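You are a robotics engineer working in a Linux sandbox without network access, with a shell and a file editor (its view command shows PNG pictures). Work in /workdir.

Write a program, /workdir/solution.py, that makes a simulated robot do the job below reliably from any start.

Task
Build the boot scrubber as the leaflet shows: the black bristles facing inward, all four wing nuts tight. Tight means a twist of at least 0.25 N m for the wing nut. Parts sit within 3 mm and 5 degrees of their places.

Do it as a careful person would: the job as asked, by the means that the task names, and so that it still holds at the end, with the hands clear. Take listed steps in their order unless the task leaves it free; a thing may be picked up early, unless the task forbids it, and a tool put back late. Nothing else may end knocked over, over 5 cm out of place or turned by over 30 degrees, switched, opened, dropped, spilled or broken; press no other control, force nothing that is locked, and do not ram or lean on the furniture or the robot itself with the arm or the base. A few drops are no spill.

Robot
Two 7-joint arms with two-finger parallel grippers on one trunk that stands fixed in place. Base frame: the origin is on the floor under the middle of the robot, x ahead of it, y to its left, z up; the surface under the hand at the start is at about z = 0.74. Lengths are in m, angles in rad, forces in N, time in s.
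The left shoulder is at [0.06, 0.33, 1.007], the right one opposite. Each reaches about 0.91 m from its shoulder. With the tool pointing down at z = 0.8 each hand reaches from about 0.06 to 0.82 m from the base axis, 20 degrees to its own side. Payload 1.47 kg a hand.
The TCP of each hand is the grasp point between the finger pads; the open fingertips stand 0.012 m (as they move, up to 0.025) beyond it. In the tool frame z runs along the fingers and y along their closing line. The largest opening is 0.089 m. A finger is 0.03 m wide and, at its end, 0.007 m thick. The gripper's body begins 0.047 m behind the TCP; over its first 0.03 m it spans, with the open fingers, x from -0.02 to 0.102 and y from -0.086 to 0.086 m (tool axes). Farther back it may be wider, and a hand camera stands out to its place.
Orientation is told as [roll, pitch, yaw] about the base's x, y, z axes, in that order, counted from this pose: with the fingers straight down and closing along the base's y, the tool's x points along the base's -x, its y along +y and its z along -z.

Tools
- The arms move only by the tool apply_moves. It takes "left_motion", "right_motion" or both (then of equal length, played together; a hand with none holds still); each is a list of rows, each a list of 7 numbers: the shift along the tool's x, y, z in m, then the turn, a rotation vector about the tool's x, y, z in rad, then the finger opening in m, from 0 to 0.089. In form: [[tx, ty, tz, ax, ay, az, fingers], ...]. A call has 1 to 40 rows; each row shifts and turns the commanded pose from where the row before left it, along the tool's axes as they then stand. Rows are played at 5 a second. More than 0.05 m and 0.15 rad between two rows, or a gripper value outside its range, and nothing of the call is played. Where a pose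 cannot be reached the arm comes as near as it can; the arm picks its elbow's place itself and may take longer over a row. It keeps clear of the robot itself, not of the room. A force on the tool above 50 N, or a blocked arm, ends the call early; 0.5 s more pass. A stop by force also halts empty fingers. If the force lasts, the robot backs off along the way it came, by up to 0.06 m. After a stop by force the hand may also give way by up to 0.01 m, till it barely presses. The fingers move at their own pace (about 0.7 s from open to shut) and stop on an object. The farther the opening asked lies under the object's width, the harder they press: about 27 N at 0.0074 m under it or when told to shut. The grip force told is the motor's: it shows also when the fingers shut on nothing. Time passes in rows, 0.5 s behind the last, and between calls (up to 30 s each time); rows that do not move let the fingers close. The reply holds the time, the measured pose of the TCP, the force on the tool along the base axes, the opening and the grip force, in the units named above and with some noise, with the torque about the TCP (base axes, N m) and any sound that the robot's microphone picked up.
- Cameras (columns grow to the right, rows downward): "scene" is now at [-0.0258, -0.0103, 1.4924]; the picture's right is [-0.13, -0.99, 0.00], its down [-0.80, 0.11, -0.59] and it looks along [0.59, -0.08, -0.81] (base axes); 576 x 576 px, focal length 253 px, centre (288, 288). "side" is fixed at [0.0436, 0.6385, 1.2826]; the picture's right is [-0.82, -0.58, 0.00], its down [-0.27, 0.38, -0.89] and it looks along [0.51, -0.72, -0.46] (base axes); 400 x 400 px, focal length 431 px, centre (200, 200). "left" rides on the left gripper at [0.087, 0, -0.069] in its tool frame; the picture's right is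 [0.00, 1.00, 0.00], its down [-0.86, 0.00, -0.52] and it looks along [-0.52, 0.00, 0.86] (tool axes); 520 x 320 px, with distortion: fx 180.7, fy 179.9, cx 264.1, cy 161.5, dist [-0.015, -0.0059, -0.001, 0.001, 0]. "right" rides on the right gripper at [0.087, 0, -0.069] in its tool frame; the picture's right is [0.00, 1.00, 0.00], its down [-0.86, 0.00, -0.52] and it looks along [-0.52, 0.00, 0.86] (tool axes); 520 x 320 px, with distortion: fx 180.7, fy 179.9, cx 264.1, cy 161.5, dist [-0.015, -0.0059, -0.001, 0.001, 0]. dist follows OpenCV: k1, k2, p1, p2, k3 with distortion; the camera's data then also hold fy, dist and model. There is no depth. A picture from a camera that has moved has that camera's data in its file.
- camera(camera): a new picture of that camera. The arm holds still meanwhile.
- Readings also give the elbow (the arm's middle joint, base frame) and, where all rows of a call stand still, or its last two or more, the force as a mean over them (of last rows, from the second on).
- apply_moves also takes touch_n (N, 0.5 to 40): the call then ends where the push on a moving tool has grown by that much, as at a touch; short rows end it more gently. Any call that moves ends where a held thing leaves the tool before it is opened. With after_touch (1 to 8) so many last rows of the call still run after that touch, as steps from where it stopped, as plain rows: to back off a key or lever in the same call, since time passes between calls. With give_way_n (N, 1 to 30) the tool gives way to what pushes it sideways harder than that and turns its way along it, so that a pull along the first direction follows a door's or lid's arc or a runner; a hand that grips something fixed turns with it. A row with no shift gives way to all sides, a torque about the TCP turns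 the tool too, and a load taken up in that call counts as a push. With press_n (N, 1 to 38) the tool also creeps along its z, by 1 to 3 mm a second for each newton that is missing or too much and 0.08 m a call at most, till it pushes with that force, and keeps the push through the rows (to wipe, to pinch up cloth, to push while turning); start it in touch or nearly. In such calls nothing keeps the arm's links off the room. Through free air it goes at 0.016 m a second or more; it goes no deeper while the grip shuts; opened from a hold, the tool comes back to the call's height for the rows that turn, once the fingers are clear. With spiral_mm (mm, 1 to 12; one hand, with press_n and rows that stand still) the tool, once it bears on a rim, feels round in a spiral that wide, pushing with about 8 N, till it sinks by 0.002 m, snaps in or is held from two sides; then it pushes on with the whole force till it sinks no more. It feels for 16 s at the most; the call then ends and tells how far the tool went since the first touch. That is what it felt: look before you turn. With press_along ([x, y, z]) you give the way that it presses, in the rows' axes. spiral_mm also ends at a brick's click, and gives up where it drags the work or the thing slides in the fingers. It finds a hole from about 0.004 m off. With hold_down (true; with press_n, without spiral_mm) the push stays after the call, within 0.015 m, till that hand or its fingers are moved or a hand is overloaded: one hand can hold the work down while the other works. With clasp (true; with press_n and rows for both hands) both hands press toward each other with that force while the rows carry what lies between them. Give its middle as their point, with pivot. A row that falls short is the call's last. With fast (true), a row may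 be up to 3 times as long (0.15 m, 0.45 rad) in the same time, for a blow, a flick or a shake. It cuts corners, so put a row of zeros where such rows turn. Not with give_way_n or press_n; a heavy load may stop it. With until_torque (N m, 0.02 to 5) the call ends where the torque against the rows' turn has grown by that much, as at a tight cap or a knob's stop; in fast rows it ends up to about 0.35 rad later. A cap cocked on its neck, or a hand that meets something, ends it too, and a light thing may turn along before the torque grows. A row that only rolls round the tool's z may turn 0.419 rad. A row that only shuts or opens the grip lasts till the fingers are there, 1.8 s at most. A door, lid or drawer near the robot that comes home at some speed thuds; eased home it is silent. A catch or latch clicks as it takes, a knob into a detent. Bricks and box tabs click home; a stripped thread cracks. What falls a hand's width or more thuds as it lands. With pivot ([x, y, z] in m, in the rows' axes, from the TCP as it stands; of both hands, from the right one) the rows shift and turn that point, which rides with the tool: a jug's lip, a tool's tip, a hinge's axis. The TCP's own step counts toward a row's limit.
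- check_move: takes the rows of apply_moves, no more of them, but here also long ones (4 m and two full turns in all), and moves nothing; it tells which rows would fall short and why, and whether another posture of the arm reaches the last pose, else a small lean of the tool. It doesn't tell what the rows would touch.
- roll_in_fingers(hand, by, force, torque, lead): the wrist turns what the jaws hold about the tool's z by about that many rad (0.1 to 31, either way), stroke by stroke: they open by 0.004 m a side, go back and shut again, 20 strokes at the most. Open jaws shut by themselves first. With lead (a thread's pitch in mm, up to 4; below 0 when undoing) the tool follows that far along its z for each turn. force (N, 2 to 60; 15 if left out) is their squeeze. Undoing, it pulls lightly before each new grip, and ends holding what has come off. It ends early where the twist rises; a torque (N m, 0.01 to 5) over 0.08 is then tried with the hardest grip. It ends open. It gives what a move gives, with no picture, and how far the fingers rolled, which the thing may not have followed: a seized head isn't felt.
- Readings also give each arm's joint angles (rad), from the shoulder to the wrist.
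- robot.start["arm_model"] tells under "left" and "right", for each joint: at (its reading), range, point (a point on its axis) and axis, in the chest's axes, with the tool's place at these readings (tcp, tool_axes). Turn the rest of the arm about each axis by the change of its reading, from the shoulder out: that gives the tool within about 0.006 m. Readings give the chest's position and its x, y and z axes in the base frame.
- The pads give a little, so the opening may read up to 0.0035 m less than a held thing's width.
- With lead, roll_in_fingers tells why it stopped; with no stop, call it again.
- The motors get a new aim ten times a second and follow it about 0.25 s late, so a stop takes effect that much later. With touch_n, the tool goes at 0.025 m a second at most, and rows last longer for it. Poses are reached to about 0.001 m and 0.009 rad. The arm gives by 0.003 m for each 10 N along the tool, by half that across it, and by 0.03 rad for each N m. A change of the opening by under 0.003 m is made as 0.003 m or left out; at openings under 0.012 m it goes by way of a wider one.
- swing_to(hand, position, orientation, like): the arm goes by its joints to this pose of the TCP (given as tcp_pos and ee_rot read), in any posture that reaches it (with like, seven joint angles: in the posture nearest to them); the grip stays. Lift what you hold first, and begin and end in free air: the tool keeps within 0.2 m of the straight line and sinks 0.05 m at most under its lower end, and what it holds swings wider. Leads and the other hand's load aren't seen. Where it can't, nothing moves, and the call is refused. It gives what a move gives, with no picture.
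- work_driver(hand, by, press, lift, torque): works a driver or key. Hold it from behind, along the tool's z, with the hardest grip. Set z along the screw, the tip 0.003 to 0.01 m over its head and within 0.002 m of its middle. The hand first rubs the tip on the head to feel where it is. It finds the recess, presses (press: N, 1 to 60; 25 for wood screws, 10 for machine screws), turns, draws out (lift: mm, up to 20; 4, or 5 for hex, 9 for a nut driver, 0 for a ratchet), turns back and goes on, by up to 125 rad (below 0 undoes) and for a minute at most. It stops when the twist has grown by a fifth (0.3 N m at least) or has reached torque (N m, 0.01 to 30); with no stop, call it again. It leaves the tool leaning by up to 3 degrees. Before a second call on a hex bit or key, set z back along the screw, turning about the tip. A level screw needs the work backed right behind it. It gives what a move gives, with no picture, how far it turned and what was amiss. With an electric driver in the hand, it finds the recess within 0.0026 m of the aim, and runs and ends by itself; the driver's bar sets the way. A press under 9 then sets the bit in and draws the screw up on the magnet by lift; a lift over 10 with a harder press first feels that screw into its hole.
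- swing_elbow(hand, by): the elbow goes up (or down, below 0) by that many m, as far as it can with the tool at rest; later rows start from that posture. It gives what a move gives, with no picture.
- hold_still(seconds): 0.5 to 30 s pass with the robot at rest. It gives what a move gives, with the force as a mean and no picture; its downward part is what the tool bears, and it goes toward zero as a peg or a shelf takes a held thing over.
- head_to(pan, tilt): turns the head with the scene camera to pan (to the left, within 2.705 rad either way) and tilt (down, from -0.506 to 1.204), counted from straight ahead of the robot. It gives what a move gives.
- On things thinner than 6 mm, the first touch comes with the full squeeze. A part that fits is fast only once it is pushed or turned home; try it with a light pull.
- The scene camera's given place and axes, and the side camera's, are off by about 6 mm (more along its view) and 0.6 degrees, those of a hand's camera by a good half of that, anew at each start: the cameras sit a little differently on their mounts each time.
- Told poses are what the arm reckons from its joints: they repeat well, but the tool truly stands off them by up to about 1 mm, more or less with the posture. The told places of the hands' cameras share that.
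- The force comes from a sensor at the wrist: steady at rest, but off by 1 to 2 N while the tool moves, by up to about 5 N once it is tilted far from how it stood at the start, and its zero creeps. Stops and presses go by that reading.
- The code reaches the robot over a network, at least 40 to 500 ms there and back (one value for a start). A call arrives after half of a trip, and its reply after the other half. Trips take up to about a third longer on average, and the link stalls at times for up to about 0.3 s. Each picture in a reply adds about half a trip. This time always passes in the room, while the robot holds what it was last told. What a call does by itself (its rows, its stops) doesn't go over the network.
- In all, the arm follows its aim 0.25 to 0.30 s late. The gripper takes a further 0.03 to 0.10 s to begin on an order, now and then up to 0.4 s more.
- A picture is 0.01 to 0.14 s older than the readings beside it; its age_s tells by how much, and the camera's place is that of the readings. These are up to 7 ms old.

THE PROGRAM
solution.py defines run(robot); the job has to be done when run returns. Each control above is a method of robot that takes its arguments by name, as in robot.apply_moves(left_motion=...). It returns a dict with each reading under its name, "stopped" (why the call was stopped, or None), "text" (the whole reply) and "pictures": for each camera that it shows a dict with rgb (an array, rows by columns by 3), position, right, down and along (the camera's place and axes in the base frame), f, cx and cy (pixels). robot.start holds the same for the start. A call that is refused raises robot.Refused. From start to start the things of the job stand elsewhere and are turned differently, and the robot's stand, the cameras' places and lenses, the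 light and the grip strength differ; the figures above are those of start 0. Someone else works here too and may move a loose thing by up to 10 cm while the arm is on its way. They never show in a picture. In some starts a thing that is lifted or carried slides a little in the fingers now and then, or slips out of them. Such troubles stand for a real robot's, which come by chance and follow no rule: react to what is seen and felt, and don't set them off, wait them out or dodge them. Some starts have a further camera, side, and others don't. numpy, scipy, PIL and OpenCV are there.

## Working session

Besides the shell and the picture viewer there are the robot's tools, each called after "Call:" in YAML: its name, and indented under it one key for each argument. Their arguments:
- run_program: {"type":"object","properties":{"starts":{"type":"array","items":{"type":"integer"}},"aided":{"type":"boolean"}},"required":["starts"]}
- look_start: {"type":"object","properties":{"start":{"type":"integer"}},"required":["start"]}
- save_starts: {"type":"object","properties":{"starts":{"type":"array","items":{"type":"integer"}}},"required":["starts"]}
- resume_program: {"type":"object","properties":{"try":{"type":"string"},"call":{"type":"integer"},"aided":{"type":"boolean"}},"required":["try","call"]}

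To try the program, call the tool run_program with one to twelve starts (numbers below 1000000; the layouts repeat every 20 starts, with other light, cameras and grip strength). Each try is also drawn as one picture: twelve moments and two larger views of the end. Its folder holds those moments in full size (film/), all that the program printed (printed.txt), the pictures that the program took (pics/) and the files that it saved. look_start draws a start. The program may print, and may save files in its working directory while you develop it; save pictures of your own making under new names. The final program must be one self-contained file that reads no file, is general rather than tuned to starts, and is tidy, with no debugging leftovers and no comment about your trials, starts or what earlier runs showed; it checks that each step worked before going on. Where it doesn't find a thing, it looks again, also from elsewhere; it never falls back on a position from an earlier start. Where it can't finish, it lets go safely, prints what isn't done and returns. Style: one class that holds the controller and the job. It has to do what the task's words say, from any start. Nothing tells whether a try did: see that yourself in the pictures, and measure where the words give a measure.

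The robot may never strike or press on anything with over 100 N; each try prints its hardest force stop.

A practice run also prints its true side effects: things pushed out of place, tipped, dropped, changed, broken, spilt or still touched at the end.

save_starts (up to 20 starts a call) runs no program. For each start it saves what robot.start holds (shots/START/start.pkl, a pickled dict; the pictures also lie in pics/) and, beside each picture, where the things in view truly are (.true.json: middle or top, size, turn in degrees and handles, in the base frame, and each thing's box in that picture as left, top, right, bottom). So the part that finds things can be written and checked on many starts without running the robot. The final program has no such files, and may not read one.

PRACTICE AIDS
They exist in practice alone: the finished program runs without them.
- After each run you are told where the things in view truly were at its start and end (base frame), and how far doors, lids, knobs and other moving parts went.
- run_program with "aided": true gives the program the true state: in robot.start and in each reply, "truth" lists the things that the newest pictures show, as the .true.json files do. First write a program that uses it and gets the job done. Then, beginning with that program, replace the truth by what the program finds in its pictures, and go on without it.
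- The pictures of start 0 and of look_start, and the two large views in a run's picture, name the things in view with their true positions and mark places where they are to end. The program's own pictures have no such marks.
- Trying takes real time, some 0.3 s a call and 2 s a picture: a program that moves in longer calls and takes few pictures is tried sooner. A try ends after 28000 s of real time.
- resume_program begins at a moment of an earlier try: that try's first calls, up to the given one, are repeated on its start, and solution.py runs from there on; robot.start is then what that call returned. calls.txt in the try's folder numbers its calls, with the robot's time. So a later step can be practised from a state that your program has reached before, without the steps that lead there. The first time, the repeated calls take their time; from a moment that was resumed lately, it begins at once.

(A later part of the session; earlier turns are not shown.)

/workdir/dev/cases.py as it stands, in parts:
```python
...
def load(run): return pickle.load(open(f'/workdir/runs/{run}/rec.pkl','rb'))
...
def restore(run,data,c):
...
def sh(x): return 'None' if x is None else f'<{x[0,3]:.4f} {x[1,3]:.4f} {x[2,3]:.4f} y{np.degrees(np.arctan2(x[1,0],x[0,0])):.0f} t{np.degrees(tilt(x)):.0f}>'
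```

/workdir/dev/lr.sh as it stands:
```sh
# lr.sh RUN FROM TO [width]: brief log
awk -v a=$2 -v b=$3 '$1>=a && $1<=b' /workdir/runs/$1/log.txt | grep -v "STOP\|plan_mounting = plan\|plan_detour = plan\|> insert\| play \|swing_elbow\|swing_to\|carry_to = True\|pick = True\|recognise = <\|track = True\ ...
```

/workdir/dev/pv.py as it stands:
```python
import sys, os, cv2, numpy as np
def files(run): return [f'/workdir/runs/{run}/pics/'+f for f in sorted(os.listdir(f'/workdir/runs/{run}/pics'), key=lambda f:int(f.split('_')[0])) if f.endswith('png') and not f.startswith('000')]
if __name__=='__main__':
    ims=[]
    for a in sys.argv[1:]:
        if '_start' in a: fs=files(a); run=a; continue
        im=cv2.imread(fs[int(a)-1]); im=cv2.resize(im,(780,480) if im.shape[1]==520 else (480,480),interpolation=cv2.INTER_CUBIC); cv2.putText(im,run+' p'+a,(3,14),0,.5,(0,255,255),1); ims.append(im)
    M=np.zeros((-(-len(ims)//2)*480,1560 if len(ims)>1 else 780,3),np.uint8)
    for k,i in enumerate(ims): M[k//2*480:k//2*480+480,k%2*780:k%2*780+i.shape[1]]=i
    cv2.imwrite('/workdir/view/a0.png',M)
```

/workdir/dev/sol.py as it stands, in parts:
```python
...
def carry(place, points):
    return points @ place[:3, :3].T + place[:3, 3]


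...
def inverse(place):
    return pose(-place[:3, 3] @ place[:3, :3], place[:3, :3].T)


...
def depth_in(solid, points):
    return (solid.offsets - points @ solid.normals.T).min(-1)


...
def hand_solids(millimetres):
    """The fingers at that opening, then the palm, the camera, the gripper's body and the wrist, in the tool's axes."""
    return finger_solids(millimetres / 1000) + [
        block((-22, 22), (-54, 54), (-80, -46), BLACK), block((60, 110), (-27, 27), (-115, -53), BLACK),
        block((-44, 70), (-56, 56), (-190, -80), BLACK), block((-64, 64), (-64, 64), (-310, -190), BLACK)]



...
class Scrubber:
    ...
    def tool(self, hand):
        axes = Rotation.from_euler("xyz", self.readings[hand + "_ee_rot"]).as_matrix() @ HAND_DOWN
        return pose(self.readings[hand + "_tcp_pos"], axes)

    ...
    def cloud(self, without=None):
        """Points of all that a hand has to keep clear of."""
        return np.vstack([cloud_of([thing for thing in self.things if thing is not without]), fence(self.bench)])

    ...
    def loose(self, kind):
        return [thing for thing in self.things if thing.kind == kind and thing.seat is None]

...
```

Call:
run_program:
  starts: [61,62,63,65,67,70,75,77,78]
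  aided: true

```text
start 61: the program ran to its end; ended at 1094 s after 605 calls; force stops 0; side effects: none; picture: runs/018_start61/film.png
truly, at the start (base frame, m): scrubber frame middle [0.516, -0.056, 0.794], turned -12.0 degrees; sole brush middle [0.617, 0.173, 0.761], turned 117.0 degrees; side brush middle [0.467, 0.322, 0.76], turned 108.0 degrees; sole brush middle [0.591, -0.245, 0.761], turned -91.0 degrees; side brush middle [0.522, -0.353, 0.76], turned -91.0 degrees; mud bar middle [0.322, 0.186, 0.766], turned -89.0 degrees; wing nut middle [0.31, -0.023, 0.751], turned 127.0 degrees; wing nut middle [0.318, -0.157, 0.751], turned -102.0 degrees; wing nut middle [0.382, -0.519, 0.751], turned 151.0 degrees; wing nut middle [0.521, -0.439, 0.751], turned 178.0 degrees; peg board middle [0.349, -0.355, 0.748], turned -90.0 degrees; slotted rest middle [0.322, 0.186, 0.748], turned -89.0 degrees
truly, at the end (base frame, m): scrubber frame middle [0.516, -0.056, 0.794], turned -12.0 degrees; sole brush middle [0.488, -0.037, 0.773], turned 168.0 degrees; side brush middle [0.608, -0.062, 0.812], turned 168.0 degrees; sole brush middle [0.549, -0.05, 0.773], turned -12.0 degrees; side brush middle [0.429, -0.025, 0.812], turned -12.0 degrees; mud bar middle [0.495, -0.152, 0.774], turned 168.0 degrees; wing nut middle [0.428, 0.041, 0.843], turned 112.0 degrees; wing nut middle [0.402, -0.086, 0.843], turned -127.0 degrees; wing nut middle [0.634, -0.002, 0.843], turned 172.0 degrees; peg board middle [0.349, -0.355, 0.748], turned -90.0 degrees; slotted rest middle [0.322, 0.186, 0.748], turned -89.0 degrees
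The boot scrubber is built.

start 62: the program ran to its end; ended at 1102 s after 615 calls; force stops 0; side effects: none; picture: runs/018_start62/film.png
truly, at the start (base frame, m): scrubber frame middle [0.483, 0.077, 0.794], turned -98.0 degrees; sole brush middle [0.481, 0.286, 0.761], turned -89.0 degrees; side brush middle [0.554, 0.439, 0.76], turned 49.0 degrees; sole brush middle [0.581, -0.16, 0.761], turned 80.0 degrees; side brush middle [0.443, -0.392, 0.76], turned 2.0 degrees; mud bar middle [0.38, 0.402, 0.766], turned -97.0 degrees; wing nut middle [0.517, -0.245, 0.751], turned -62.0 degrees; wing nut middle [0.315, 0.19, 0.751], turned -80.0 degrees; wing nut middle [0.305, -0.262, 0.751], turned -96.0 degrees; wing nut middle [0.388, -0.13, 0.759], turned -176.0 degrees; peg board middle [0.365, -0.214, 0.748], turned -92.0 degrees
truly, at the end (base frame, m): scrubber frame middle [0.482, 0.077, 0.794], turned -98.0 degrees; sole brush middle [0.5, 0.106, 0.773], turned -99.0 degrees; side brush middle [0.509, 0.165, 0.812], turned -98.0 degrees; sole brush middle [0.491, 0.044, 0.773], turned 81.0 degrees; side brush middle [0.482, -0.015, 0.812], turned 82.0 degrees; mud bar middle [0.385, 0.092, 0.774], turned -98.0 degrees; wing nut middle [0.544, -0.038, 0.843], turned -59.0 degrees; wing nut middle [0.446, 0.188, 0.843], turned -88.0 degrees; wing nut middle [0.415, -0.019, 0.843], turned -94.0 degrees; wing nut middle [0.574, 0.169, 0.843], turned -151.0 degrees; slotted rest middle [0.38, 0.402, 0.748], turned -97.0 degrees; peg board middle [0.367, -0.214, 0.748], turned -93.0 degrees
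The boot scrubber is built.

start 63: the program ran to its end; ended at 1201 s after 618 calls; force stops 0; side effects: none; picture: runs/018_start63/film.png
truly, at the start (base frame, m): scrubber frame middle [0.45, 0.029, 0.794], turned -81.0 degrees; sole brush middle [0.433, 0.269, 0.761], turned -93.0 degrees; side brush middle [0.563, 0.384, 0.76], turned 70.0 degrees; sole brush middle [0.449, -0.191, 0.761], turned -87.0 degrees; side brush middle [0.531, -0.32, 0.76], turned -131.0 degrees; mud bar middle [0.282, 0.321, 0.766], turned -99.0 degrees; wing nut middle [0.27, -0.007, 0.751], turned -146.0 degrees; wing nut middle [0.299, -0.225, 0.759], turned 0.0 degrees; wing nut middle [0.255, -0.168, 0.751], turned 83.0 degrees; wing nut middle [0.373, -0.349, 0.751], turned 66.0 degrees; peg board middle [0.299, -0.255, 0.748], turned -90.0 degrees; slotted rest middle [0.282, 0.321, 0.748], turned -99.0 degrees
truly, at the end (base frame, m): scrubber frame middle [0.45, 0.029, 0.794], turned -81.0 degrees; sole brush middle [0.457, 0.061, 0.773], turned -81.0 degrees; side brush middle [0.448, 0.12, 0.812], turned -81.0 degrees; sole brush middle [0.467, 0.0, 0.773], turned -81.0 degrees; side brush middle [0.476, -0.059, 0.812], turned 99.0 degrees; mud bar middle [0.353, 0.014, 0.774], turned -81.0 degrees; wing nut middle [0.414, -0.083, 0.843], turned 167.0 degrees; wing nut middle [0.51, 0.144, 0.843], turned -15.0 degrees; wing nut middle [0.382, 0.125, 0.843], turned 74.0 degrees; wing nut middle [0.542, -0.063, 0.843], turned 74.0 degrees; slotted rest middle [0.282, 0.321, 0.748], turned -99.0 degrees; peg board middle [0.299, -0.255, 0.748], turned -90.0 degrees
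The boot scrubber is built.

start 65: the program ran to its end; ended at 1162 s after 620 calls; force stops 0; side effects: none; picture: runs/018_start65/film.png
truly, at the start (base frame, m): scrubber frame middle [0.434, 0.049, 0.794], turned -90.0 degrees; sole brush middle [0.375, 0.295, 0.761], turned 4.0 degrees; side brush middle [0.527, 0.371, 0.76], turned -54.0 degrees; sole brush middle [0.485, -0.134, 0.761], turned -88.0 degrees; side brush middle [0.45, -0.26, 0.76], turned 84.0 degrees; mud bar middle [0.285, 0.328, 0.766], turned -99.0 degrees; wing nut middle [0.41, -0.436, 0.751], turned -64.0 degrees; wing nut middle [0.447, -0.341, 0.751], turned -139.0 degrees; wing nut middle [0.264, -0.102, 0.751], turned -74.0 degrees; wing nut middle [0.377, -0.363, 0.751], turned 0.0 degrees; peg board middle [0.299, -0.255, 0.748], turned -90.0 degrees; slotted rest middle [0.285, 0.328, 0.748], turned -99.0 degrees
truly, at the end (base frame, m): scrubber frame middle [0.434, 0.049, 0.794], turned -90.0 degrees; sole brush middle [0.447, 0.08, 0.773], turned -90.0 degrees; side brush middle [0.447, 0.14, 0.812], turned -90.0 degrees; sole brush middle [0.446, 0.017, 0.773], turned -90.0 degrees; side brush middle [0.446, -0.042, 0.812], turned 90.0 degrees; mud bar middle [0.336, 0.049, 0.774], turned -90.0 degrees; wing nut middle [0.512, 0.154, 0.843], turned -15.0 degrees; wing nut middle [0.382, -0.056, 0.843], turned -115.0 degrees; wing nut middle [0.382, 0.154, 0.843], turned 36.0 degrees; slotted rest middle [0.283, 0.328, 0.748], turned -98.0 degrees; peg board middle [0.299, -0.255, 0.748], turned -90.0 degrees
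The boot scrubber is built.

start 67: the program ran to its end; ended at 1210 s after 640 calls; force stops 0; side effects: none; picture: runs/018_start67/film.png
truly, at the start (base frame, m): scrubber frame middle [0.59, 0.027, 0.794], turned 92.0 degrees; sole brush middle [0.629, 0.257, 0.761], turned -78.0 degrees; side brush middle [0.663, 0.387, 0.76], turned -114.0 degrees; sole brush middle [0.593, -0.184, 0.761], turned 105.0 degrees; side brush middle [0.775, -0.318, 0.76], turned -69.0 degrees; mud bar middle [0.43, 0.248, 0.766], turned -85.0 degrees; wing nut middle [0.578, -0.422, 0.751], turned -97.0 degrees; wing nut middle [0.395, -0.203, 0.751], turned 160.0 degrees; wing nut middle [0.532, -0.3, 0.751], turned -160.0 degrees; wing nut middle [0.44, -0.147, 0.759], turned 8.0 degrees; slotted rest middle [0.43, 0.248, 0.748], turned -85.0 degrees; peg board middle [0.449, -0.255, 0.748], turned -90.0 degrees
truly, at the end (base frame, m): scrubber frame middle [0.59, 0.027, 0.794], turned 92.0 degrees; sole brush middle [0.577, 0.057, 0.773], turned -88.0 degrees; side brush middle [0.575, 0.117, 0.812], turned -88.0 degrees; sole brush middle [0.58, -0.006, 0.773], turned 92.0 degrees; side brush middle [0.582, -0.065, 0.812], turned 92.0 degrees; mud bar middle [0.688, 0.03, 0.774], turned -87.0 degrees; wing nut middle [0.647, -0.076, 0.843], turned -80.0 degrees; wing nut middle [0.509, 0.128, 0.843], turned 158.0 degrees; wing nut middle [0.517, -0.081, 0.843], turned -178.0 degrees; wing nut middle [0.638, 0.134, 0.843], turned 11.0 degrees; slotted rest middle [0.43, 0.249, 0.748], turned -85.0 degrees; peg board middle [0.449, -0.255, 0.748], turned -90.0 degrees
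The boot scrubber is built.

start 70: the program ran to its end; ended at 1358 s after 676 calls; force stops 0; side effects: none; picture: runs/018_start70/film.png
truly, at the start (base frame, m): scrubber frame middle [0.394, 0.133, 0.794], turned -89.0 degrees; sole brush middle [0.45, 0.328, 0.761], turned -94.0 degrees; side brush middle [0.502, 0.421, 0.76], turned -92.0 degrees; sole brush middle [0.438, -0.056, 0.761], turned -89.0 degrees; side brush middle [0.405, -0.263, 0.76], turned -2.0 degrees; mud bar middle [0.304, 0.443, 0.766], turned -89.0 degrees; wing nut middle [0.253, 0.022, 0.751], turned 86.0 degrees; wing nut middle [0.347, -0.185, 0.749], turned -90.0 degrees; wing nut middle [0.259, -0.184, 0.751], turned -164.0 degrees; wing nut middle [0.52, -0.28, 0.751], turned 94.0 degrees; peg board middle [0.305, -0.2, 0.748], turned -89.0 degrees; scrubber leaflet middle [0.678, 0.027, 0.873], turned -95.0 degrees; slotted rest middle [0.304, 0.443, 0.748], turned -89.0 degrees
truly, at the end (base frame, m): scrubber frame middle [0.394, 0.133, 0.794], turned -90.0 degrees; sole brush middle [0.407, 0.164, 0.773], turned -90.0 degrees; side brush middle [0.407, 0.225, 0.812], turned -90.0 degrees; sole brush middle [0.407, 0.101, 0.773], turned -90.0 degrees; side brush middle [0.407, 0.042, 0.812], turned 90.0 degrees; mud bar middle [0.297, 0.133, 0.774], turned -90.0 degrees; wing nut middle [0.471, 0.239, 0.843], turned 92.0 degrees; wing nut middle [0.343, 0.028, 0.843], turned -27.0 degrees; wing nut middle [0.341, 0.238, 0.843], turned -145.0 degrees; wing nut middle [0.473, 0.029, 0.843], turned 95.0 degrees; slotted rest middle [0.303, 0.443, 0.748], turned -89.0 degrees; peg board middle [0.305, -0.2, 0.748], turned -89.0 degrees
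The boot scrubber is built.

start 75: the program ran to its end; ended at 1311 s after 660 calls; force stops 1, the hardest at 50 N; side effects: none; picture: runs/018_start75/film.png
truly, at the start (base frame, m): scrubber frame middle [0.546, 0.072, 0.794], turned -93.0 degrees; sole brush middle [0.624, 0.303, 0.761], turned -82.0 degrees; side brush middle [0.551, 0.394, 0.76], turned -97.0 degrees; sole brush middle [0.596, -0.144, 0.761], turned -73.0 degrees; side brush middle [0.607, -0.305, 0.76], turned -147.0 degrees; mud bar middle [0.393, 0.325, 0.766], turned -102.0 degrees; wing nut middle [0.389, 0.131, 0.751], turned 134.0 degrees; wing nut middle [0.48, -0.382, 0.751], turned -101.0 degrees; wing nut middle [0.458, -0.219, 0.748], turned 93.0 degrees; wing nut middle [0.336, -0.226, 0.751], turned 91.0 degrees; slotted rest middle [0.393, 0.325, 0.748], turned -102.0 degrees; peg board middle [0.407, -0.203, 0.748], turned -95.0 degrees
truly, at the end (base frame, m): scrubber frame middle [0.546, 0.071, 0.794], turned -94.0 degrees; sole brush middle [0.561, 0.102, 0.773], turned -94.0 degrees; side brush middle [0.565, 0.161, 0.812], turned -94.0 degrees; sole brush middle [0.557, 0.04, 0.773], turned -94.0 degrees; side brush middle [0.553, -0.02, 0.812], turned 86.0 degrees; mud bar middle [0.449, 0.079, 0.774], turned -94.0 degrees; wing nut middle [0.501, 0.18, 0.843], turned 119.0 degrees; wing nut middle [0.616, -0.039, 0.843], turned -90.0 degrees; wing nut middle [0.631, 0.171, 0.843], turned 33.0 degrees; wing nut middle [0.486, -0.03, 0.843], turned 95.0 degrees; slotted rest middle [0.393, 0.325, 0.748], turned -102.0 degrees; peg board middle [0.407, -0.203, 0.748], turned -95.0 degrees
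The boot scrubber is built.

start 77: the program ran to its end; ended at 1133 s after 605 calls; force stops 0; side effects: none; picture: runs/018_start77/film.png
truly, at the start (base frame, m): scrubber frame middle [0.505, 0.084, 0.794], turned 175.0 degrees; sole brush middle [0.6, 0.279, 0.761], turned -92.0 degrees; side brush middle [0.513, 0.426, 0.76], turned 161.0 degrees; sole brush middle [0.592, -0.117, 0.761], turned -82.0 degrees; side brush middle [0.555, -0.214, 0.76], turned -95.0 degrees; mud bar middle [0.399, 0.298, 0.766], turned -68.0 degrees; wing nut middle [0.505, -0.296, 0.751], turned 40.0 degrees; wing nut middle [0.345, -0.106, 0.751], turned -2.0 degrees; wing nut middle [0.699, -0.185, 0.751], turned 162.0 degrees; wing nut middle [0.328, -0.265, 0.751], turned -132.0 degrees; peg board middle [0.399, -0.205, 0.748], turned -90.0 degrees; slotted rest middle [0.399, 0.298, 0.748], turned -68.0 degrees
truly, at the end (base frame, m): scrubber frame middle [0.505, 0.084, 0.794], turned 175.0 degrees; sole brush middle [0.536, 0.069, 0.773], turned 175.0 degrees; side brush middle [0.595, 0.063, 0.812], turned 175.0 degrees; sole brush middle [0.473, 0.074, 0.773], turned -5.0 degrees; side brush middle [0.413, 0.079, 0.812], turned -5.0 degrees; mud bar middle [0.513, 0.18, 0.774], turned -5.0 degrees; wing nut middle [0.405, 0.145, 0.843], turned 60.0 degrees; wing nut middle [0.614, 0.128, 0.843], turned 0.0 degrees; wing nut middle [0.604, -0.002, 0.843], turned 149.0 degrees; wing nut middle [0.394, 0.015, 0.843], turned -122.0 degrees; slotted rest middle [0.399, 0.298, 0.748], turned -68.0 degrees; peg board middle [0.399, -0.205, 0.748], turned -90.0 degrees
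The boot scrubber is built.

start 78: the program ran to its end; ended at 1690 s after 843 calls; force stops 0; side effects: none; picture: runs/018_start78/film.png
truly, at the start (base frame, m): scrubber frame middle [0.544, 0.041, 0.794], turned -90.0 degrees; sole brush middle [0.661, 0.253, 0.761], turned -106.0 degrees; side brush middle [0.76, 0.395, 0.76], turned -62.0 degrees; sole brush middle [0.591, -0.162, 0.761], turned -92.0 degrees; side brush middle [0.589, -0.271, 0.76], turned -89.0 degrees; mud bar middle [0.437, 0.268, 0.766], turned -103.0 degrees; wing nut middle [0.403, -0.08, 0.751], turned 90.0 degrees; wing nut middle [0.505, -0.405, 0.751], turned -83.0 degrees; wing nut middle [0.638, -0.38, 0.751], turned -63.0 degrees; wing nut middle [0.447, -0.411, 0.751], turned 17.0 degrees; peg board middle [0.449, -0.255, 0.748], turned -90.0 degrees; slotted rest middle [0.437, 0.268, 0.748], turned -103.0 degrees
truly, at the end (base frame, m): scrubber frame middle [0.544, 0.041, 0.794], turned -90.0 degrees; sole brush middle [0.557, 0.071, 0.773], turned -90.0 degrees; side brush middle [0.558, 0.132, 0.812], turned -90.0 degrees; sole brush middle [0.557, 0.009, 0.773], turned -90.0 degrees; side brush middle [0.557, -0.05, 0.812], turned 90.0 degrees; mud bar middle [0.447, 0.041, 0.774], turned -90.0 degrees; wing nut middle [0.491, -0.064, 0.843], turned 71.0 degrees; wing nut middle [0.492, 0.146, 0.843], turned -57.0 degrees; wing nut middle [0.621, -0.064, 0.843], turned -55.0 degrees; wing nut middle [0.523, 0.12, 0.761], turned -55.0 degrees; slotted rest middle [0.437, 0.268, 0.748], turned -103.0 degrees; peg board middle [0.449, -0.255, 0.748], turned -90.0 degrees
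Not finished, because no loose wing nut was found. Still to be mounted: 1 wing nut.
```

```bash
cd /workdir; grep -n "mount wing nut" runs/018_start78/log.txt | cut -c1-80; sh dev/lr.sh 018_start78 520 843 | grep -v CHECK | head -70; grep -B12 -A6 "STOP.*50\|force on the tool" runs/018_start75/log.txt | cut -c1-230 | head -50
```

```text
212: 199 p 56    438  > mount wing nut
279: 307 p 66    637  > mount wing nut
346: 428 p 76    849  > mount wing nut
413: 543 p 86   1055  > mount wing nut
 539 p 84 1050 tighten = .850 N<.491 .146 .832 y-57 t0>
 543 p 86 1055 inspect N<.491 .146 .832 y-57 t0> ERR[-0 0 -0.2] tt0
 543 p 86 1055 seat_of = 1 N<.491 .146 .832 y-57 t0>
 543 p 86 1055 fasten N<.491 .146 .832 y-57 t0>
 543 p 86 1055 mount = None 
 543 p 86 1055 > mount N
 543 p 86 1055 plan_mounting = None N<.450 -.411 .740 y-173 t0>
 547 p 88 1066 inspect N<.447 -.410 .740 y-163 t0> ERR[ 0. 0 -0.3] tt0
 547 p 88 1066 plan_mounting = None N<.447 -.410 .740 y-163 t0>
 549 p 88 1066 PICK plan(right c3 seatNone ax1 w0.018 op0.032 gc0 <.447 -.410 .769 y17 t180> tw2 -> <.525 -.125 .769 y-60 t180> tw4.6)
 556 p 90 1077 mh N<.446 -.410 .760 y-163 t0> hold<.000 .000 -.029 y0 t0> ERR[0 0 0.2] tt0
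 561 p 90 1092 set_down = None N<.525 -.124 .740 y120 t0>
 565 p 92 1100 inspect N<.525 -.123 .740 y119 t0> ERR[-0 1 -0.4] tt0
 568 p 92 1106 PICK plan(left c5 seat3 ax0 w0.041 op0.055 gc1 <.523 -.130 .775 y-150 t164> tw1 -> <.620 .144 .869 y-120 t168> tw1.4)
 575 p 93 1120 pick = False N<.525 -.124 .740 y119 t0>
 579 p 95 1127 inspect N<.525 -.125 .739 y-59 t0> ERR[ 0 -0 -0.7] tt0
 580 p 95 1127 PICK plan(left c5 seat3 ax0 w0.041 op0.055 gc1 <.524 -.131 .775 y30 t164> tw4 -> <.620 .144 .869 y59 t168> tw4.6)
 585 p 96 1139 pick = False N<.525 -.125 .739 y-60 t0>
 589 p 98 1146 inspect N<.525 -.125 .740 y119 t0> ERR[ 0 -0 0.1] tt0
 591 p 98 1146 PICK plan(left c5 seat3 ax0 w0.041 op0.048 gc2 <.528 -.129 .773 y-150 t169> tw1 -> <.621 .147 .867 y-120 t179> tw1.4)
 600 p100 1163 mh = False N<.525 -.125 .740 y120 t0> hold<.000 .000 -.027 y90 t0> ERR[ 4 -9 -3.9] tt28
 603 p100 1167 pick = False N<.525 -.125 .740 y120 t0>
 607 p102 1174 inspect N<.521 -.119 .740 y120 t0> ERR[-0 -0 -0.5] tt0
 608 p102 1174 PICK plan(left c5 seat3 ax0 w0.041 op0.055 gc1 <.516 -.128 .776 y-149 t155> tw1 -> <.618 .141 .870 y-120 t157> tw1.5)
 615 p103 1190 pick = False N<.522 -.118 .740 y122 t0>
 619 p105 1197 inspect N<.511 -.114 .740 y89 t0> ERR[ 0 -0 -0.1] tt0
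 619 p105 1197 plan_mounting = None N<.511 -.114 .740 y89 t0>
 623 p105 1205 PICK plan(left c3 seatNone ax1 w0.018 op0.032 gc0 <.511 -.117 .771 y-90 t168> tw2 -> <.528 .250 .771 y-0 t168> tw3.3)
 631 p107 1221 mh N<.511 -.114 .760 y89 t0> hold<-.003 .000 -.031 y-0 t11> ERR[-0 0 -0.4] tt1
 632 p107 1228 SOUND heard: thud
 632 p107 1228 carry_to = False N<.522 .238 .740 y177 t0>
 632 p107 1228 set_down = None N<.522 .238 .740 y177 t0>
 636 p109 1237 recognise = None N<.522 .238 .740 y177 t0>
 640 p111 1245 recognise = None N<.522 .238 .740 y177 t0>
 640 p111 1245 inspect = False N<.522 .238 .740 y177 t0> ERR[ -0 118 -10.5] tt90
 649 p114 1264 recognise = None N<.710 -.069 .742 y112 t2>
 653 p116 1271 recognise = None N<.710 -.069 .742 y112 t2>
 653 p116 1271 inspect = False N<.710 -.069 .742 y112 t2> ERR[ 89 -5 -90.2] tt0
 662 p119 1289 recognise = None N<.712 -.069 .740 y115 t0>
 666 p121 1297 recognise = None N<.712 -.069 .740 y115 t0>
 666 p121 1297 inspect = False N<.712 -.069 .740 y115 t0> ERR[ 91 -5 -92.5] tt0
 670 p123 1303 recognise = None N<.712 -.069 .740 y116 t0>
 674 p125 1310 recognise = None N<.712 -.069 .740 y116 t0>
 674 p125 1310 inspect = False N<.712 -.069 .740 y116 t0> ERR[ 91 -5 -92.5] tt0
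 680 p127 1328 recognise = None N<.470 -.100 .740 y0 t0>
 684 p129 1339 recognise = None N<.650 -.100 .740 y0 t0>
 688 p131 1348 recognise = None N<.470 -.300 .740 y0 t0>
 693 p133 1358 recognise = None N<.650 -.300 .740 y0 t0>
 697 p135 1367 recognise = None N<.470 -.500 .740 y0 t0>
 701 p137 1374 recognise = None N<.650 -.500 .740 y0 t0>
 707 p139 1389 recognise = None N<.470 .100 .740 y0 t0>
 711 p141 1397 recognise = None N<.650 .100 .740 y0 t0>
 715 p143 1406 recognise = None N<.470 .300 .740 y0 t0>
 719 p145 1414 recognise = None N<.650 .300 .740 y0 t0>
 723 p147 1421 recognise = None N<.470 .500 .740 y0 t0>
 727 p149 1428 recognise = None N<.650 .500 .740 y0 t0>
 737 p152 1449 recognise = None N<.711 -.075 .742 y87 t17>
 742 p154 1456 recognise = None N<.711 -.075 .742 y87 t17>
 742 p154 1456 inspect = False N<.711 -.075 .742 y87 t17> ERR[ 89 -8. -90.4] tt0
 746 p156 1462 recognise = None N<.713 -.073 .739 y-90 t8>
 750 p158 1469 recognise = None N<.713 -.073 .739 y-90 t8>
 750 p158 1469 inspect = False N<.713 -.073 .739 y-90 t8> ERR[ 90 -8 -93.3] tt0
 756 p160 1486 recognise = None N<.540 -.030 .740 y0 t0>
 760 p162 1495 recognise = None N<.540 -.230 .740 y0 t0>
 764 p164 1504 recognise = None N<.360 -.030 .740 y0 t0>
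 768 p166 1512 recognise = None N<.360 -.230 .740 y0 t0>
 773 p168 1524 recognise = None N<.720 -.030 .740 y0 t0>
 777 p170 1532 recognise = None N<.720 -.230 .740 y0 t0>
 781 p172 1541 recognise = None N<.540 -.430 .740 y0 t0>
 785 p174 1548 recognise = None N<.360 -.430 .740 y0 t0>
  39 p 15     95    track = True  sole brush<0.6243 0.3044 0.7401 y-172.1 t0.0> ERR[0.3 1.4 0.1] tt0 cpu0.0 sup [1.0] 1
  40 p 15     97      play 2 {'touch_n': 6} z0.8067 w0.0669 F [0.2, -0.1, 0.0] T [0.02, 0.02, 0.01] tw3.33
  41 p 15     99      play 5 {'touch_n': 6} z0.7849 w0.0669 F [0.2, 0.2, 0.1] T [-0.03, 0.03, 0.01] tw3.33
  44 p 16    103    measure_hold = True  sole brush<0.6242 0.3048 0.7595 y-171.9 t0.1> hold<-0.0000 -0.0001 -0.0451 y0.1 t0.0> ERR[ 0.2  0.8 -0.5] tt0 cpu0.1 sup [0.9, 0.9, 0.9, 0.82, 0.9] 5
  44 p 16    103   pick = True  sole brush<0.6242 0.3048 0.7595 y-171.9 t0.1> hold<-0.0000 -0.0001 -0.0451 y0.1 t0.0> cpu0.1
  44 p 16    103   > insert sole brush<0.6242 0.3048 0.7595 y-171.9 t0.1> plan(left c0.4 seat1 ax1 w0.044 op0.068 gc0.0 <0.6239 0.3041 0.7845 y8.1 t180.0> tw3.3 -> <0.5605 0.1031 0.7965 y-3.2 t179.9> tw3.5)
  45 p 16    109    carry_to = True  sole brush<0.5597 0.1031 0.8053 y176.9 t0.2> hold<-0.0000 -0.0001 -0.0451 y0.1 t0.0> cpu0.1
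  46 p 17    109    measure_hold = True  sole brush<0.5598 0.1030 0.8052 y176.9 t0.2> hold<-0.0002 -0.0001 -0.0452 y0.1 t0.0> ERR[ 0.8  0.1 -0.8] tt0 cpu1.1 sup [0.7, 0.7, 0.7, 0.7, 0.7, 0.7, 0.78, 0.66] 80
  46 p 17    109    track_frame = True frame<0.5594 0.0715 0.7400 y-3.3 t0.1> cpu0.0 sup [0.79] 1
  47 p 17    112      play 7 {'touch_n': 5} z0.8233 w0.0440 F [-0.3, 0.1, -1.2] T [-0.01, -0.05, 0.01] tw3.51
  48 p 18    112    measure_hold = True  sole brush<0.5617 0.1028 0.7778 y176.9 t0.3> hold<-0.0000 -0.0000 -0.0455 y0.1 t0.0> ERR[ 0.7  0.7 -0.2] tt0 cpu0.1 sup [0.75, 0.7, 0.7, 0.23, 0.78] 5
  48 p 18    112    track_frame = True frame<0.5593 0.0711 0.7400 y-3.3 t0.1> cpu0.0 sup [0.78] 1
  50 p 18    120     STOP stopped in row 26 (left hand): the force on the tool changed by as much as was asked; the commanded pose now lies on the row's line, as far along as t {'touch_n': 4}
  50 p 18    120       play 26 {'touch_n': 4} z0.7969 w0.0440 F [0.4, -0.4, 0.5] T [0.01, -0.18, -0.01] tw3.50
  50 p 18    120    lower = -0.0007  cpu0.0
  50 p 18    120   insert = True  sole brush<0.5614 0.1018 0.7514 y176.4 t0.2> hold<-0.0000 -0.0000 -0.0455 y0.1 t0.0> cpu1.3
  56 p 20    130    track_frame = True frame<0.5591 0.0715 0.7400 y-3.3 t0.1> cpu0.1 sup [0.83] 1
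  56 p 20    130    recognise = <0.5612 0.1023 0.7517 y176.4 t0.1>  sole brush<0.5614 0.1018 0.7514 y176.4 t0.2> cpu0.5 sup [0.92, 0.93, 0.56, 0.97, 0.68, 0.67] 6
  56 p 20    130   inspect = True  sole brush<0.5612 0.1023 0.7517 y176.4 t0.1> ERR[ 0.2  0.3 -0.4] tt0 cpu0.6
--
 116 p 39    259    track = True  side brush<0.5527 0.4086 0.7398 y173.3 t0.0> ERR[ 0.1  0.7 -0.2] tt0 cpu0.0 sup [0.95] 1
 117 p 39    261      play 2 {'touch_n': 6} z0.8003 w0.0815 F [0.0, 0.1, 0.3] T [-0.02, -0.01, 0.01] tw2.89
 118 p 39    264      play 7 {'touch_n': 6} z0.7679 w0.0815 F [0.3, -0.2, 0.4] T [0.02, 0.05, 0.0] tw2.89
 122 p 40    269    measure_hold = True  side brush<0.5518 0.4085 0.7599 y173.4 t0.1> hold<-0.0002 -0.0140 -0.0273 y-0.2 t0.3> ERR[ 0.2  0.6 -0.1] tt0 cpu0.1 sup [0.76, 0.77, 0.47, 0.45, 0.75] 5
 122 p 40    269   pick = True  side brush<0.5518 0.4085 0.7599 y173.4 t0.1> hold<-0.0002 -0.0140 -0.0273 y-0.2 t0.3> cpu0.2
 122 p 40    269   > insert side brush<0.5518 0.4085 0.7599 y173.4 t0.1> plan(left c0.5 seat1 ax1 w0.056 op0.082 gc0.0 <0.5509 0.3947 0.7670 y-6.7 t180.0> tw2.9 -> <0.5646 0.1622 0.8198 y-3.4 t179.9> tw3.4)
 123 p 40    274    carry_to = True  side brush<0.5660 0.1758 0.8809 y176.7 t0.2> hold<-0.0002 -0.0140 -0.0273 y-0.2 t0.3> cpu0.1
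 124 p 41    274    measure_hold = True  side brush<0.5658 0.1759 0.8810 y176.5 t0.3> hold<0.0000 -0.0140 -0.0272 y-0.4 t0.4> ERR[0.  0.8 0. ] tt0 cpu0.1 sup [0.84, 0.82, 0.84, 0.39, 0.84] 5
 124 p 41    274    track_frame = True frame<0.5593 0.0721 0.7400 y-3.4 t0.1> cpu0.0 sup [0.89] 1
 125 p 41    277      play 7 {'touch_n': 5} z0.8815 w0.0560 F [-0.1, -0.2, -1.2] T [0.01, -0.01, 0.01] tw3.41
 126 p 42    277    measure_hold = True  side brush<0.5657 0.1770 0.8540 y176.5 t0.2> hold<-0.0002 -0.0137 -0.0275 y-0.4 t0.5> ERR[-0.2 -0.  -0.1] tt0 cpu0.1 sup [0.88, 0.87, 0.87, 0.42, 0.88] 5
 126 p 42    277    track_frame = True frame<0.5595 0.0716 0.7400 y-3.4 t0.1> cpu0.0 sup [0.88] 1
 128 p 42    284     STOP stopped in row 23 (left hand): the force on the tool changed by as much as was asked; the commanded pose now lies on the row's line, as far along as t {'touch_n': 4}
 128 p 42    284       play 61 {'touch_n': 4} z0.8593 w0.0560 F [-0.5, 0.7, 0.8] T [-0.05, 0.01, 0.01] tw3.41
 129 p 42    290       play 27 {'touch_n': 15} z0.8583 w0.0560 F [0.0, -0.5, -1.7] T [0.01, 0.06, -0.01] tw3.41
 130 p 42    299     STOP stopped in row 40 (left hand): the force on the tool changed by as much as was asked; the commanded pose now lies on the row's line, as far along as t {'touch_n': 4}
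 130 p 42    299       play 42 {'touch_n': 4} z0.8193 w0.0560 F [-0.2, 0.1, 0.1] T [-0.01, -0.05, 0.01] tw3.41
 130 p 42    299    lower = -0.0004  cpu0.0
 130 p 42    299   insert = True  side brush<0.5660 0.1759 0.7918 y176.4 t0.1> hold<-0.0002 -0.0137 -0.0275 y-0.4 t0.5> cpu0.5
 136 p 44    310    track_frame = True frame<0.5593 0.0717 0.7400 y-3.3 t0.1> cpu0.1 sup [0.84] 1
 136 p 44    310    recognise = <0.5659 0.1764 0.7913 y176.6 t0.1>  side brush<0.5660 0.1759 0.7918 y176.4 t0.1> cpu0.5 sup [0.93, 0.94, 0.44, 0.8, 0.68, 0.82] 6
 136 p 44    310   inspect = True  side brush<0.5659 0.1764 0.7913 y176.6 t0.1> ERR[ 0.1  0.4 -0.8] tt0 cpu0.6
--
 146 p 47    331    track = True  side brush<0.6190 -0.2962 0.7398 y123.6 t0.0> ERR[ 0.4  1.1 -0.2] tt0 cpu0.0 sup [0.91] 1
 147 p 47    333      play 2 {'touch_n': 6} z0.8000 w0.0823 F [0.3, -0.2, 0.6] T [0.03, 0.02, 0.0] tw1.03
 148 p 47    336      play 7 {'touch_n': 6} z0.7675 w0.0823 F [0.0, -0.6, 0.2] T [0.09, -0.01, 0.01] tw1.04
 151 p 48    340    measure_hold = True  side brush<0.6194 -0.2964 0.7594 y123.5 t0.2> hold<-0.0004 0.0137 -0.0282 y-179.8 t0.3> ERR[-0.3  1.  -0.6] tt0 cpu0.1 sup [0.92, 0.92, 0.47, 0.41, 0.49] 5
 151 p 48    340   pick = True  side brush<0.6194 -0.2964 0.7594 y123.5 t0.2> hold<-0.0004 0.0137 -0.0282 y-179.8 t0.3> cpu0.2
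 151 p 48    340   > insert side brush<0.6194 -0.2964 0.7594 y123.5 t0.2> plan(right c0.9 seat0 ax1 w0.056 op0.082 gc0.0 <0.6075 -0.3041 0.7671 y123.7 t180.0> tw1.0 -> <0.5541 -0.0193 0.8194 y-3.3 t179.9> tw3.8)
 152 p 48    348    carry_to = True  side brush<0.5524 -0.0337 0.8816 y-3.0 t0.1> hold<-0.0004 0.0137 -0.0282 y-179.8 t0.3> cpu0.1
```

View /workdir/runs/018_start78/film.png

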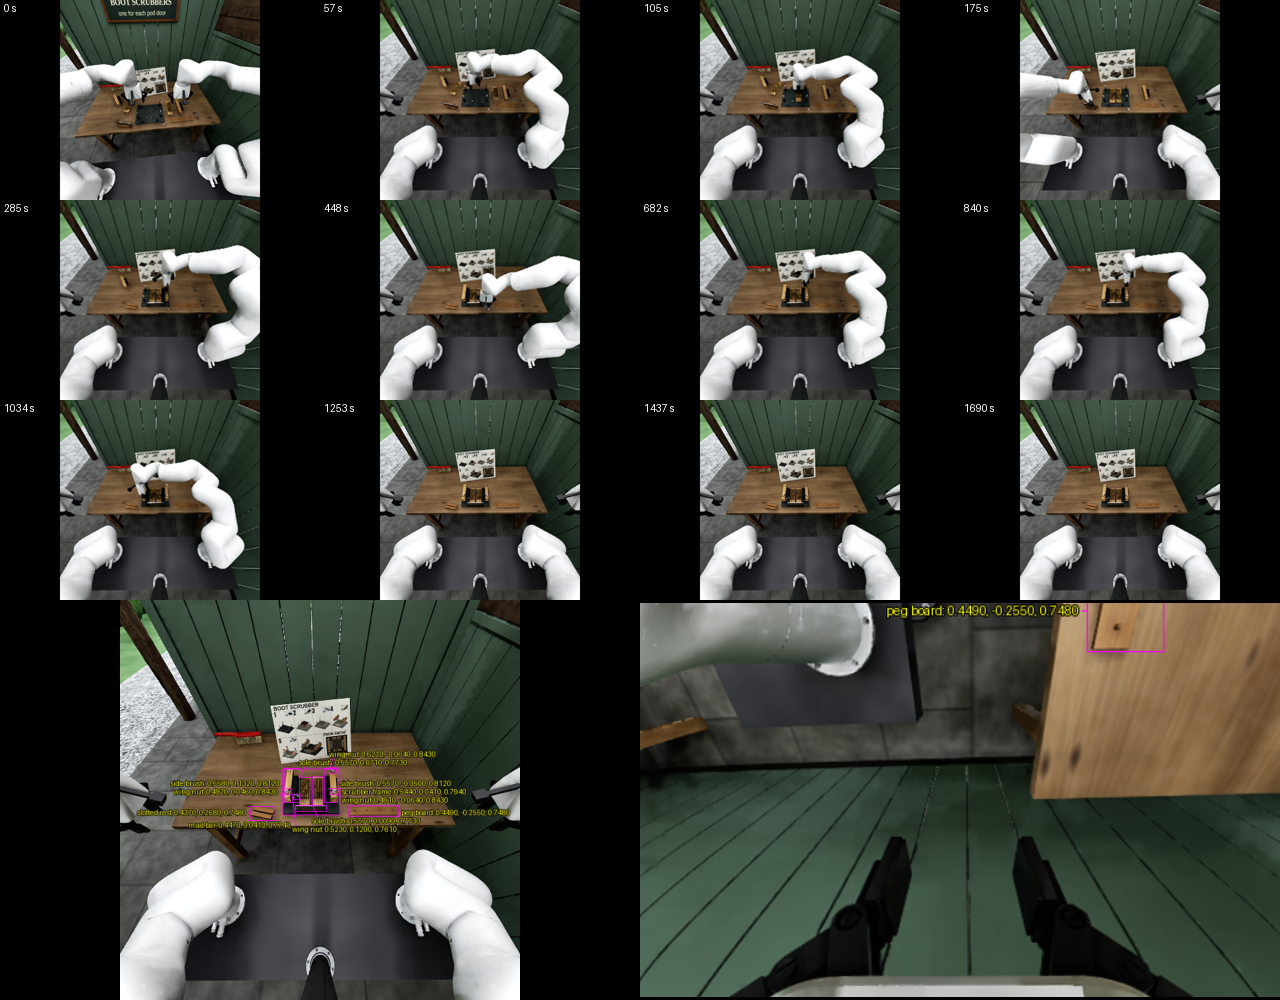

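```bash
cd /workdir; awk '$1>=565 && $1<=616' runs/018_start78/log.txt | grep -v "CHECK\|recognise\|seat_of\|plan_" | cut -c1-210; grep -h "STOP" runs/018_start75/log.txt | grep -v "as much as was asked\|torque grew" | cut -c1-250
```

```text
 565 p 92   1100    track = True  peg board<0.4489 -0.2544 0.7392 y90.1 t0.4> ERR[-0.1  0.6 -0.3] tt0 cpu0.0 sup [0.88] 1
 565 p 92   1100   inspect = True  wing nut<0.5250 -0.1239 0.7401 y119.5 t0.3> ERR[-0.1  1.1 -0.4] tt0 cpu0.6
 567 p 92   1106       swing_to right [-0.628, -0.86, -0.044, 2.484, -0.033, 1.52, -2.203] [-0.0928, -0.2211, 1.238]
 568 p 92   1106   > pick wing nut<0.5250 -0.1239 0.7401 y119.5 t0.3> plan(left c5.6 seat3 ax0 w0.041 op0.055 gc1.6 <0.5239 -0.1305 0.7754 y-150.4 t164.7> tw1.4 -> <0.6200 0.1445 0.8698 y-120.1 t168.8> tw1.4)
 570 p 92   1115       swing_elbow left [0.85, 0.969, 0.03, 1.049, -0.262, 1.278, -1.646] [0.2379, 0.125, 1.13]
 571 p 93   1115    track = True  wing nut<0.5254 -0.1249 0.7403 y119.2 t0.3> ERR[ 0.3  0.1 -0.2] tt0 cpu0.0 sup [0.71] 1
 572 p 93   1117      play 2 {'touch_n': 6} z0.7902 w0.0552 F [-0.1, -0.2, 0.3] T [0.04, -0.02, 0.02] tw1.40
 574 p 93   1119    STOP stopped in row 3 (left hand): the force on the tool changed by as much as was asked; the commanded pose now lies on the row's line, as far along as th {'touch_n': 6}
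 574 p 93   1119      play 4 {'touch_n': 6} z0.7905 w0.0552 F [-0.2, -0.4, 0.6] T [0.06, -0.05, 0.01] tw1.40
 575 p 93   1120   pick = False  wing nut<0.5254 -0.1249 0.7403 y119.2 t0.3> cpu0.2
 579 p 95   1127    track = True  peg board<0.4482 -0.2557 0.7387 y89.9 t0.4> ERR[-0.9 -0.7 -0.8] tt0 cpu0.0 sup [0.85] 1
 579 p 95   1127   inspect = True  wing nut<0.5254 -0.1251 0.7398 y-59.8 t0.0> ERR[ 0.4 -0.1 -0.7] tt0 cpu0.7
 580 p 95   1127   > pick wing nut<0.5254 -0.1251 0.7398 y-59.8 t0.0> plan(left c5.3 seat3 ax0 w0.041 op0.055 gc1.6 <0.5245 -0.1317 0.7750 y30.2 t164.6> tw4.6 -> <0.6200 0.1445 0.8698 y59.9 t168.6> tw4.6)
 582 p 96   1135    track = True  wing nut<0.5253 -0.1251 0.7399 y-60.5 t0.0> ERR[ 0.3 -0.1 -0.6] tt0 cpu0.0 sup [0.82] 1
 583 p 96   1136      play 2 {'touch_n': 6} z0.7909 w0.0552 F [-0.3, -0.3, 0.2] T [0.07, -0.05, 0.02] tw4.55
 584 p 96   1138    STOP stopped in row 3 (left hand): the force on the tool changed by as much as was asked; the commanded pose now lies on the row's line, as far along as th {'touch_n': 6}
 584 p 96   1138      play 4 {'touch_n': 6} z0.7867 w0.0552 F [-0.8, -2.2, 0.0] T [0.15, -0.11, 0.11] tw4.55
 585 p 96   1139   pick = False  wing nut<0.5253 -0.1251 0.7399 y-60.5 t0.0> cpu0.1
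 589 p 98   1146    track = True  peg board<0.4483 -0.2564 0.7394 y90.1 t0.4> ERR[-0.7 -1.4 -0.1] tt0 cpu0.0 sup [0.85] 1
 589 p 98   1146   inspect = True  wing nut<0.5256 -0.1253 0.7406 y119.5 t0.0> ERR[ 0.6 -0.3  0.1] tt0 cpu0.6
 591 p 98   1146   > pick wing nut<0.5256 -0.1253 0.7406 y119.5 t0.0> plan(left c5.6 seat3 ax0 w0.041 op0.048 gc2.0 <0.5282 -0.1299 0.7738 y-150.5 t169.7> tw1.3 -> <0.6215 0.1471 0.8676 y-120.1 t179.9> tw1.4)
 593 p 99   1154    track = True  wing nut<0.5250 -0.1252 0.7406 y120.2 t0.1> ERR[-0.1 -0.2  0.1] tt0 cpu0.0 sup [0.75] 1
 594 p 99   1156      play 2 {'touch_n': 6} z0.7925 w0.0483 F [-0.7, -0.2, 0.5] T [0.05, -0.12, 0.02] tw1.32
 595 p 99   1158      play 4 {'touch_n': 6} z0.7769 w0.0483 F [1.2, -2.9, 2.9] T [0.35, 0.07, 0.0] tw1.32
 599 p 99   1163    STOP stopped in row 4 (left hand): the held thing left the tool; the commanded pose is now the measured one {}
 600 p100   1163    measure_hold = False  wing nut<0.5250 -0.1252 0.7406 y120.2 t0.1> hold<0.0000 0.0000 -0.0277 y90.0 t0.0> ERR[ 4.9 -9.2 -3.9] tt28 cpu0.0
 601 p100   1164    STOP stopped in row 3 (left hand): the force on the tool changed by as much as was asked; the commanded pose now lies on the row's line, as far along as th {'touch_n': 5}
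 601 p100   1164      play 4 {'touch_n': 5} z0.7825 w0.0108 F [-0.5, -0.2, 0.2] T [0.05, -0.08, 0.02] tw1.32
 603 p100   1167   pick = False  wing nut<0.5250 -0.1252 0.7406 y120.2 t0.1> cpu0.1
 607 p102   1174    track = True  peg board<0.4481 -0.2560 0.7389 y89.9 t0.4> ERR[-0.9 -1.  -0.6] tt0 cpu0.0 sup [0.81] 1
 607 p102   1174   inspect = True  wing nut<0.5217 -0.1191 0.7400 y120.9 t0.0> ERR[-0.3 -0.1 -0.5] tt0 cpu0.6
 608 p102   1174   > pick wing nut<0.5217 -0.1191 0.7400 y120.9 t0.0> plan(left c5.9 seat3 ax0 w0.041 op0.055 gc1.8 <0.5169 -0.1282 0.7760 y-149.1 t155.0> tw1.5 -> <0.6181 0.1412 0.8708 y-120.1 t157.1> tw1.5)
 610 p103   1182    track = True  wing nut<0.5226 -0.1188 0.7400 y122.9 t0.0> ERR[ 0.6  0.2 -0.5] tt0 cpu0.0 sup [0.66] 1
 611 p103   1184      play 2 {'touch_n': 6} z0.7885 w0.0549 F [-0.4, -0.3, 0.3] T [0.07, -0.05, 0.02] tw1.55
 612 p103   1186      play 4 {'touch_n': 6} z0.7759 w0.0549 F [-0.8, 0.0, 0.3] T [0.01, -0.1, -0.01] tw1.54
 615 p103   1190   pick = False  wing nut<0.5226 -0.1188 0.7400 y122.9 t0.0> cpu0.1
 465 p 80    942     STOP stopped in row 17 (left hand): the force on the tool passed its limit at 50 N (the readings are from after the stop); the commanded pose is now the me {'until_torque': 0.12}
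 491 p 80    977     STOP stopped in row 1 (left hand): the held thing left the tool; the commanded pose is now the measured one {}
```

```bash
cd /workdir/dev; cat > t_cl.py <<'EOF'
from cases import *
run='018_start78'; data=load(run); st,rec,cs=data
for n in (574,584,595,612):
    c=[c for c in cs if c['n']<n][-1]; job,_=restore(run,data,c)
    r=rec[n-1][2]; job.readings.update(r); tool=job.tool('left'); w=r['left_width']
    nut=job.loose('wing nut')[0]; cloud=job.cloud(nut)
    print(n,sh(tool),r['left_force'],r['left_wrist_torque'],'tool z',tool[:3,2],'x',tool[:3,0])
    loc=carry(inverse(tool),cloud)
    for k,s in enumerate(hand_solids(round(w*1000))):
        d=-depth_in(s,loc); i=d.argmin()
        if d[i]<0.025: print('   solid',k,round(d[i]*1e3,1),'local',(loc[i]*1e3).round(0),'world',cloud[i].round(3))
EOF
python t_cl.py; awk '$1>=452 && $1<=500' ../runs/018_start75/log.txt | grep -v "CHECK\|recognise\|seat_of\|plan_" | cut -c1-210
```

```text
574 <0.5237 -0.1349 0.7905 y-151 t165> [-0.2, -0.4, 0.6] [0.06, -0.05, 0.01] tool z [ 0.0836  0.2537 -0.9637] x [-0.8536 -0.4808 -0.2006]
   solid 1 15.5 local [-30.  50.  12.] world [ 0.524 -0.076  0.794]
   solid 3 13.9 local [-25.  52.  12.] world [ 0.519 -0.076  0.794]
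   solid 5 5.8 local [ -7.  75. -50.] world [ 0.487 -0.081  0.853]
   solid 6 18.4 local [ -4.  72. -45.] world [ 0.486 -0.084  0.847]
584 <0.5225 -0.1361 0.7867 y30 t164> [-0.8, -2.2, 0.0] [0.15, -0.11, 0.11] tool z [ 0.0817  0.255  -0.9635] x [0.8509 0.4856 0.2006]
   solid 0 18.2 local [ 32. -51.   9.] world [ 0.524 -0.076  0.794]
   solid 2 14.7 local [ 28. -53.   8.] world [ 0.519 -0.076  0.794]
   solid 4 5.6 local [  8. -75. -50.] world [ 0.486 -0.083  0.849]
   solid 6 17.7 local [ 24. -70. -28.] world [ 0.504 -0.074  0.831]
   solid 7 19.9 local [130. -40. -35.] world [ 0.61  -0.049  0.854]
595 <0.5276 -0.1302 0.7769 y-150 t169> [1.2, -2.9, 2.9] [0.35, 0.07, 0.0] tool z [-0.0977  0.1639 -0.9816] x [-0.8643 -0.5029  0.002 ]
   solid 1 9.1 local [-20.  31.  32.] world [ 0.527 -0.089  0.751]
   solid 3 13.8 local [-29.  48.  -8.] world [ 0.529 -0.076  0.794]
   solid 5 3.8 local [-20.  60. -41.] world [ 0.519 -0.076  0.829]
   solid 6 4.5 local [-24.  58. -42.] world [ 0.524 -0.076  0.829]
   solid 8 20.1 local [ 11.  76. -63.] world [ 0.487 -0.081  0.853]
612 <0.5179 -0.1275 0.7759 y-147 t155> [-0.8, 0.0, 0.3] [0.01, -0.1, -0.01] tool z [ 0.2259  0.3575 -0.9062] x [-0.7754 -0.497  -0.3894]
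   solid 1 8.8 local [ 9. 41. 31.] world [ 0.494 -0.089  0.751]
   solid 3 10.8 local [-26.  49.   0.] world [ 0.509 -0.076  0.794]
   solid 5 6.3 local [-22.  69. -49.] world [ 0.483 -0.079  0.84 ]
   solid 6 11.2 local [-25.  65. -56.] world [ 0.486 -0.084  0.847]
   solid 7 19.0 local [114. -40. -34.] world [ 0.445 -0.227  0.756]
   solid 8 19.3 local [-27.  71. -61.] world [ 0.483 -0.08   0.853]
 453 p 80    913       play 9 {'until_torque': 0.12} z0.8632 w0.0227 F [0.5, 0.9, 0.9] T [-0.11, 0.0, 0.02] tw1.47
 457 p 80    923       play 21 {'until_torque': 0.12} z0.8630 w0.0221 F [0.2, 0.7, 0.1] T [-0.15, 0.01, 0.01] tw1.48
 461 p 80    933       play 21 {'until_torque': 0.12} z0.8630 w0.0224 F [0.5, 1.2, 0.6] T [-0.16, 0.0, 0.0] tw1.48
 465 p 80    942     STOP stopped in row 17 (left hand): the force on the tool passed its limit at 50 N (the readings are from after the stop); the commanded pose is now the me {'until_torque': 0.12}
 465 p 80    942       play 21 {'until_torque': 0.12} z0.8648 w0.0188 F [0.3, 0.5, 1.2] T [-0.14, -0.01, 0.18] tw2.36
 466 p 80    944     twist_felt = -0.0200  cpu0.0
 468 p 80    946     twist_felt = -0.0200  cpu0.0
 470 p 80    948     twist_felt = -0.0300  cpu0.0
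 472 p 80    951     twist_felt = -0.0200  cpu0.0
 474 p 80    953     twist_felt = 0.0400  cpu0.0
 476 p 80    956     twist_felt = -0.0100  cpu0.0
 478 p 80    958     twist_felt = 0.0800  cpu0.0
 480 p 80    961     twist_felt = 0.0200  cpu0.0
 482 p 80    964     twist_felt = -0.0200  cpu0.0
 484 p 80    966     twist_felt = 0.0600  cpu0.0
 486 p 80    969     twist_felt = 0.0000  cpu0.0
 488 p 80    972     twist_felt = 0.0800  cpu0.0
 490 p 80    975     twist_felt = -0.0300  cpu0.0
 491 p 80    977     STOP stopped in row 1 (left hand): the held thing left the tool; the commanded pose is now the measured one {}
 492 p 80    978     twist_felt = 0.5400  cpu0.0
 494 p 80    981    tighten = 0.5700  wing nut<0.5005 0.1806 0.8330 y118.3 t0.5> cpu0.2
 498 p 82    987     track_frame = True frame<0.5584 0.0717 0.7400 y-3.9 t0.1> cpu0.1 sup [0.79] 1
 498 p 82    987    inspect = True  wing nut<0.5011 0.1800 0.8320 y118.9 t0.5> ERR[ 0.1  0.1 -0.5] tt0 cpu0.8
 498 p 82    987   fasten = True  wing nut<0.5011 0.1800 0.8320 y118.9 t0.5> cpu1.0
 498 p 82    987  mount = None  cpu6.0
 498 p 82    987  > mount wing nut
 500 p 82    994       swing_elbow left [0.731, 0.963, 0.452, 1.114, -0.412, 1.15, 0.25] [0.244, 0.134, 1.135]
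```

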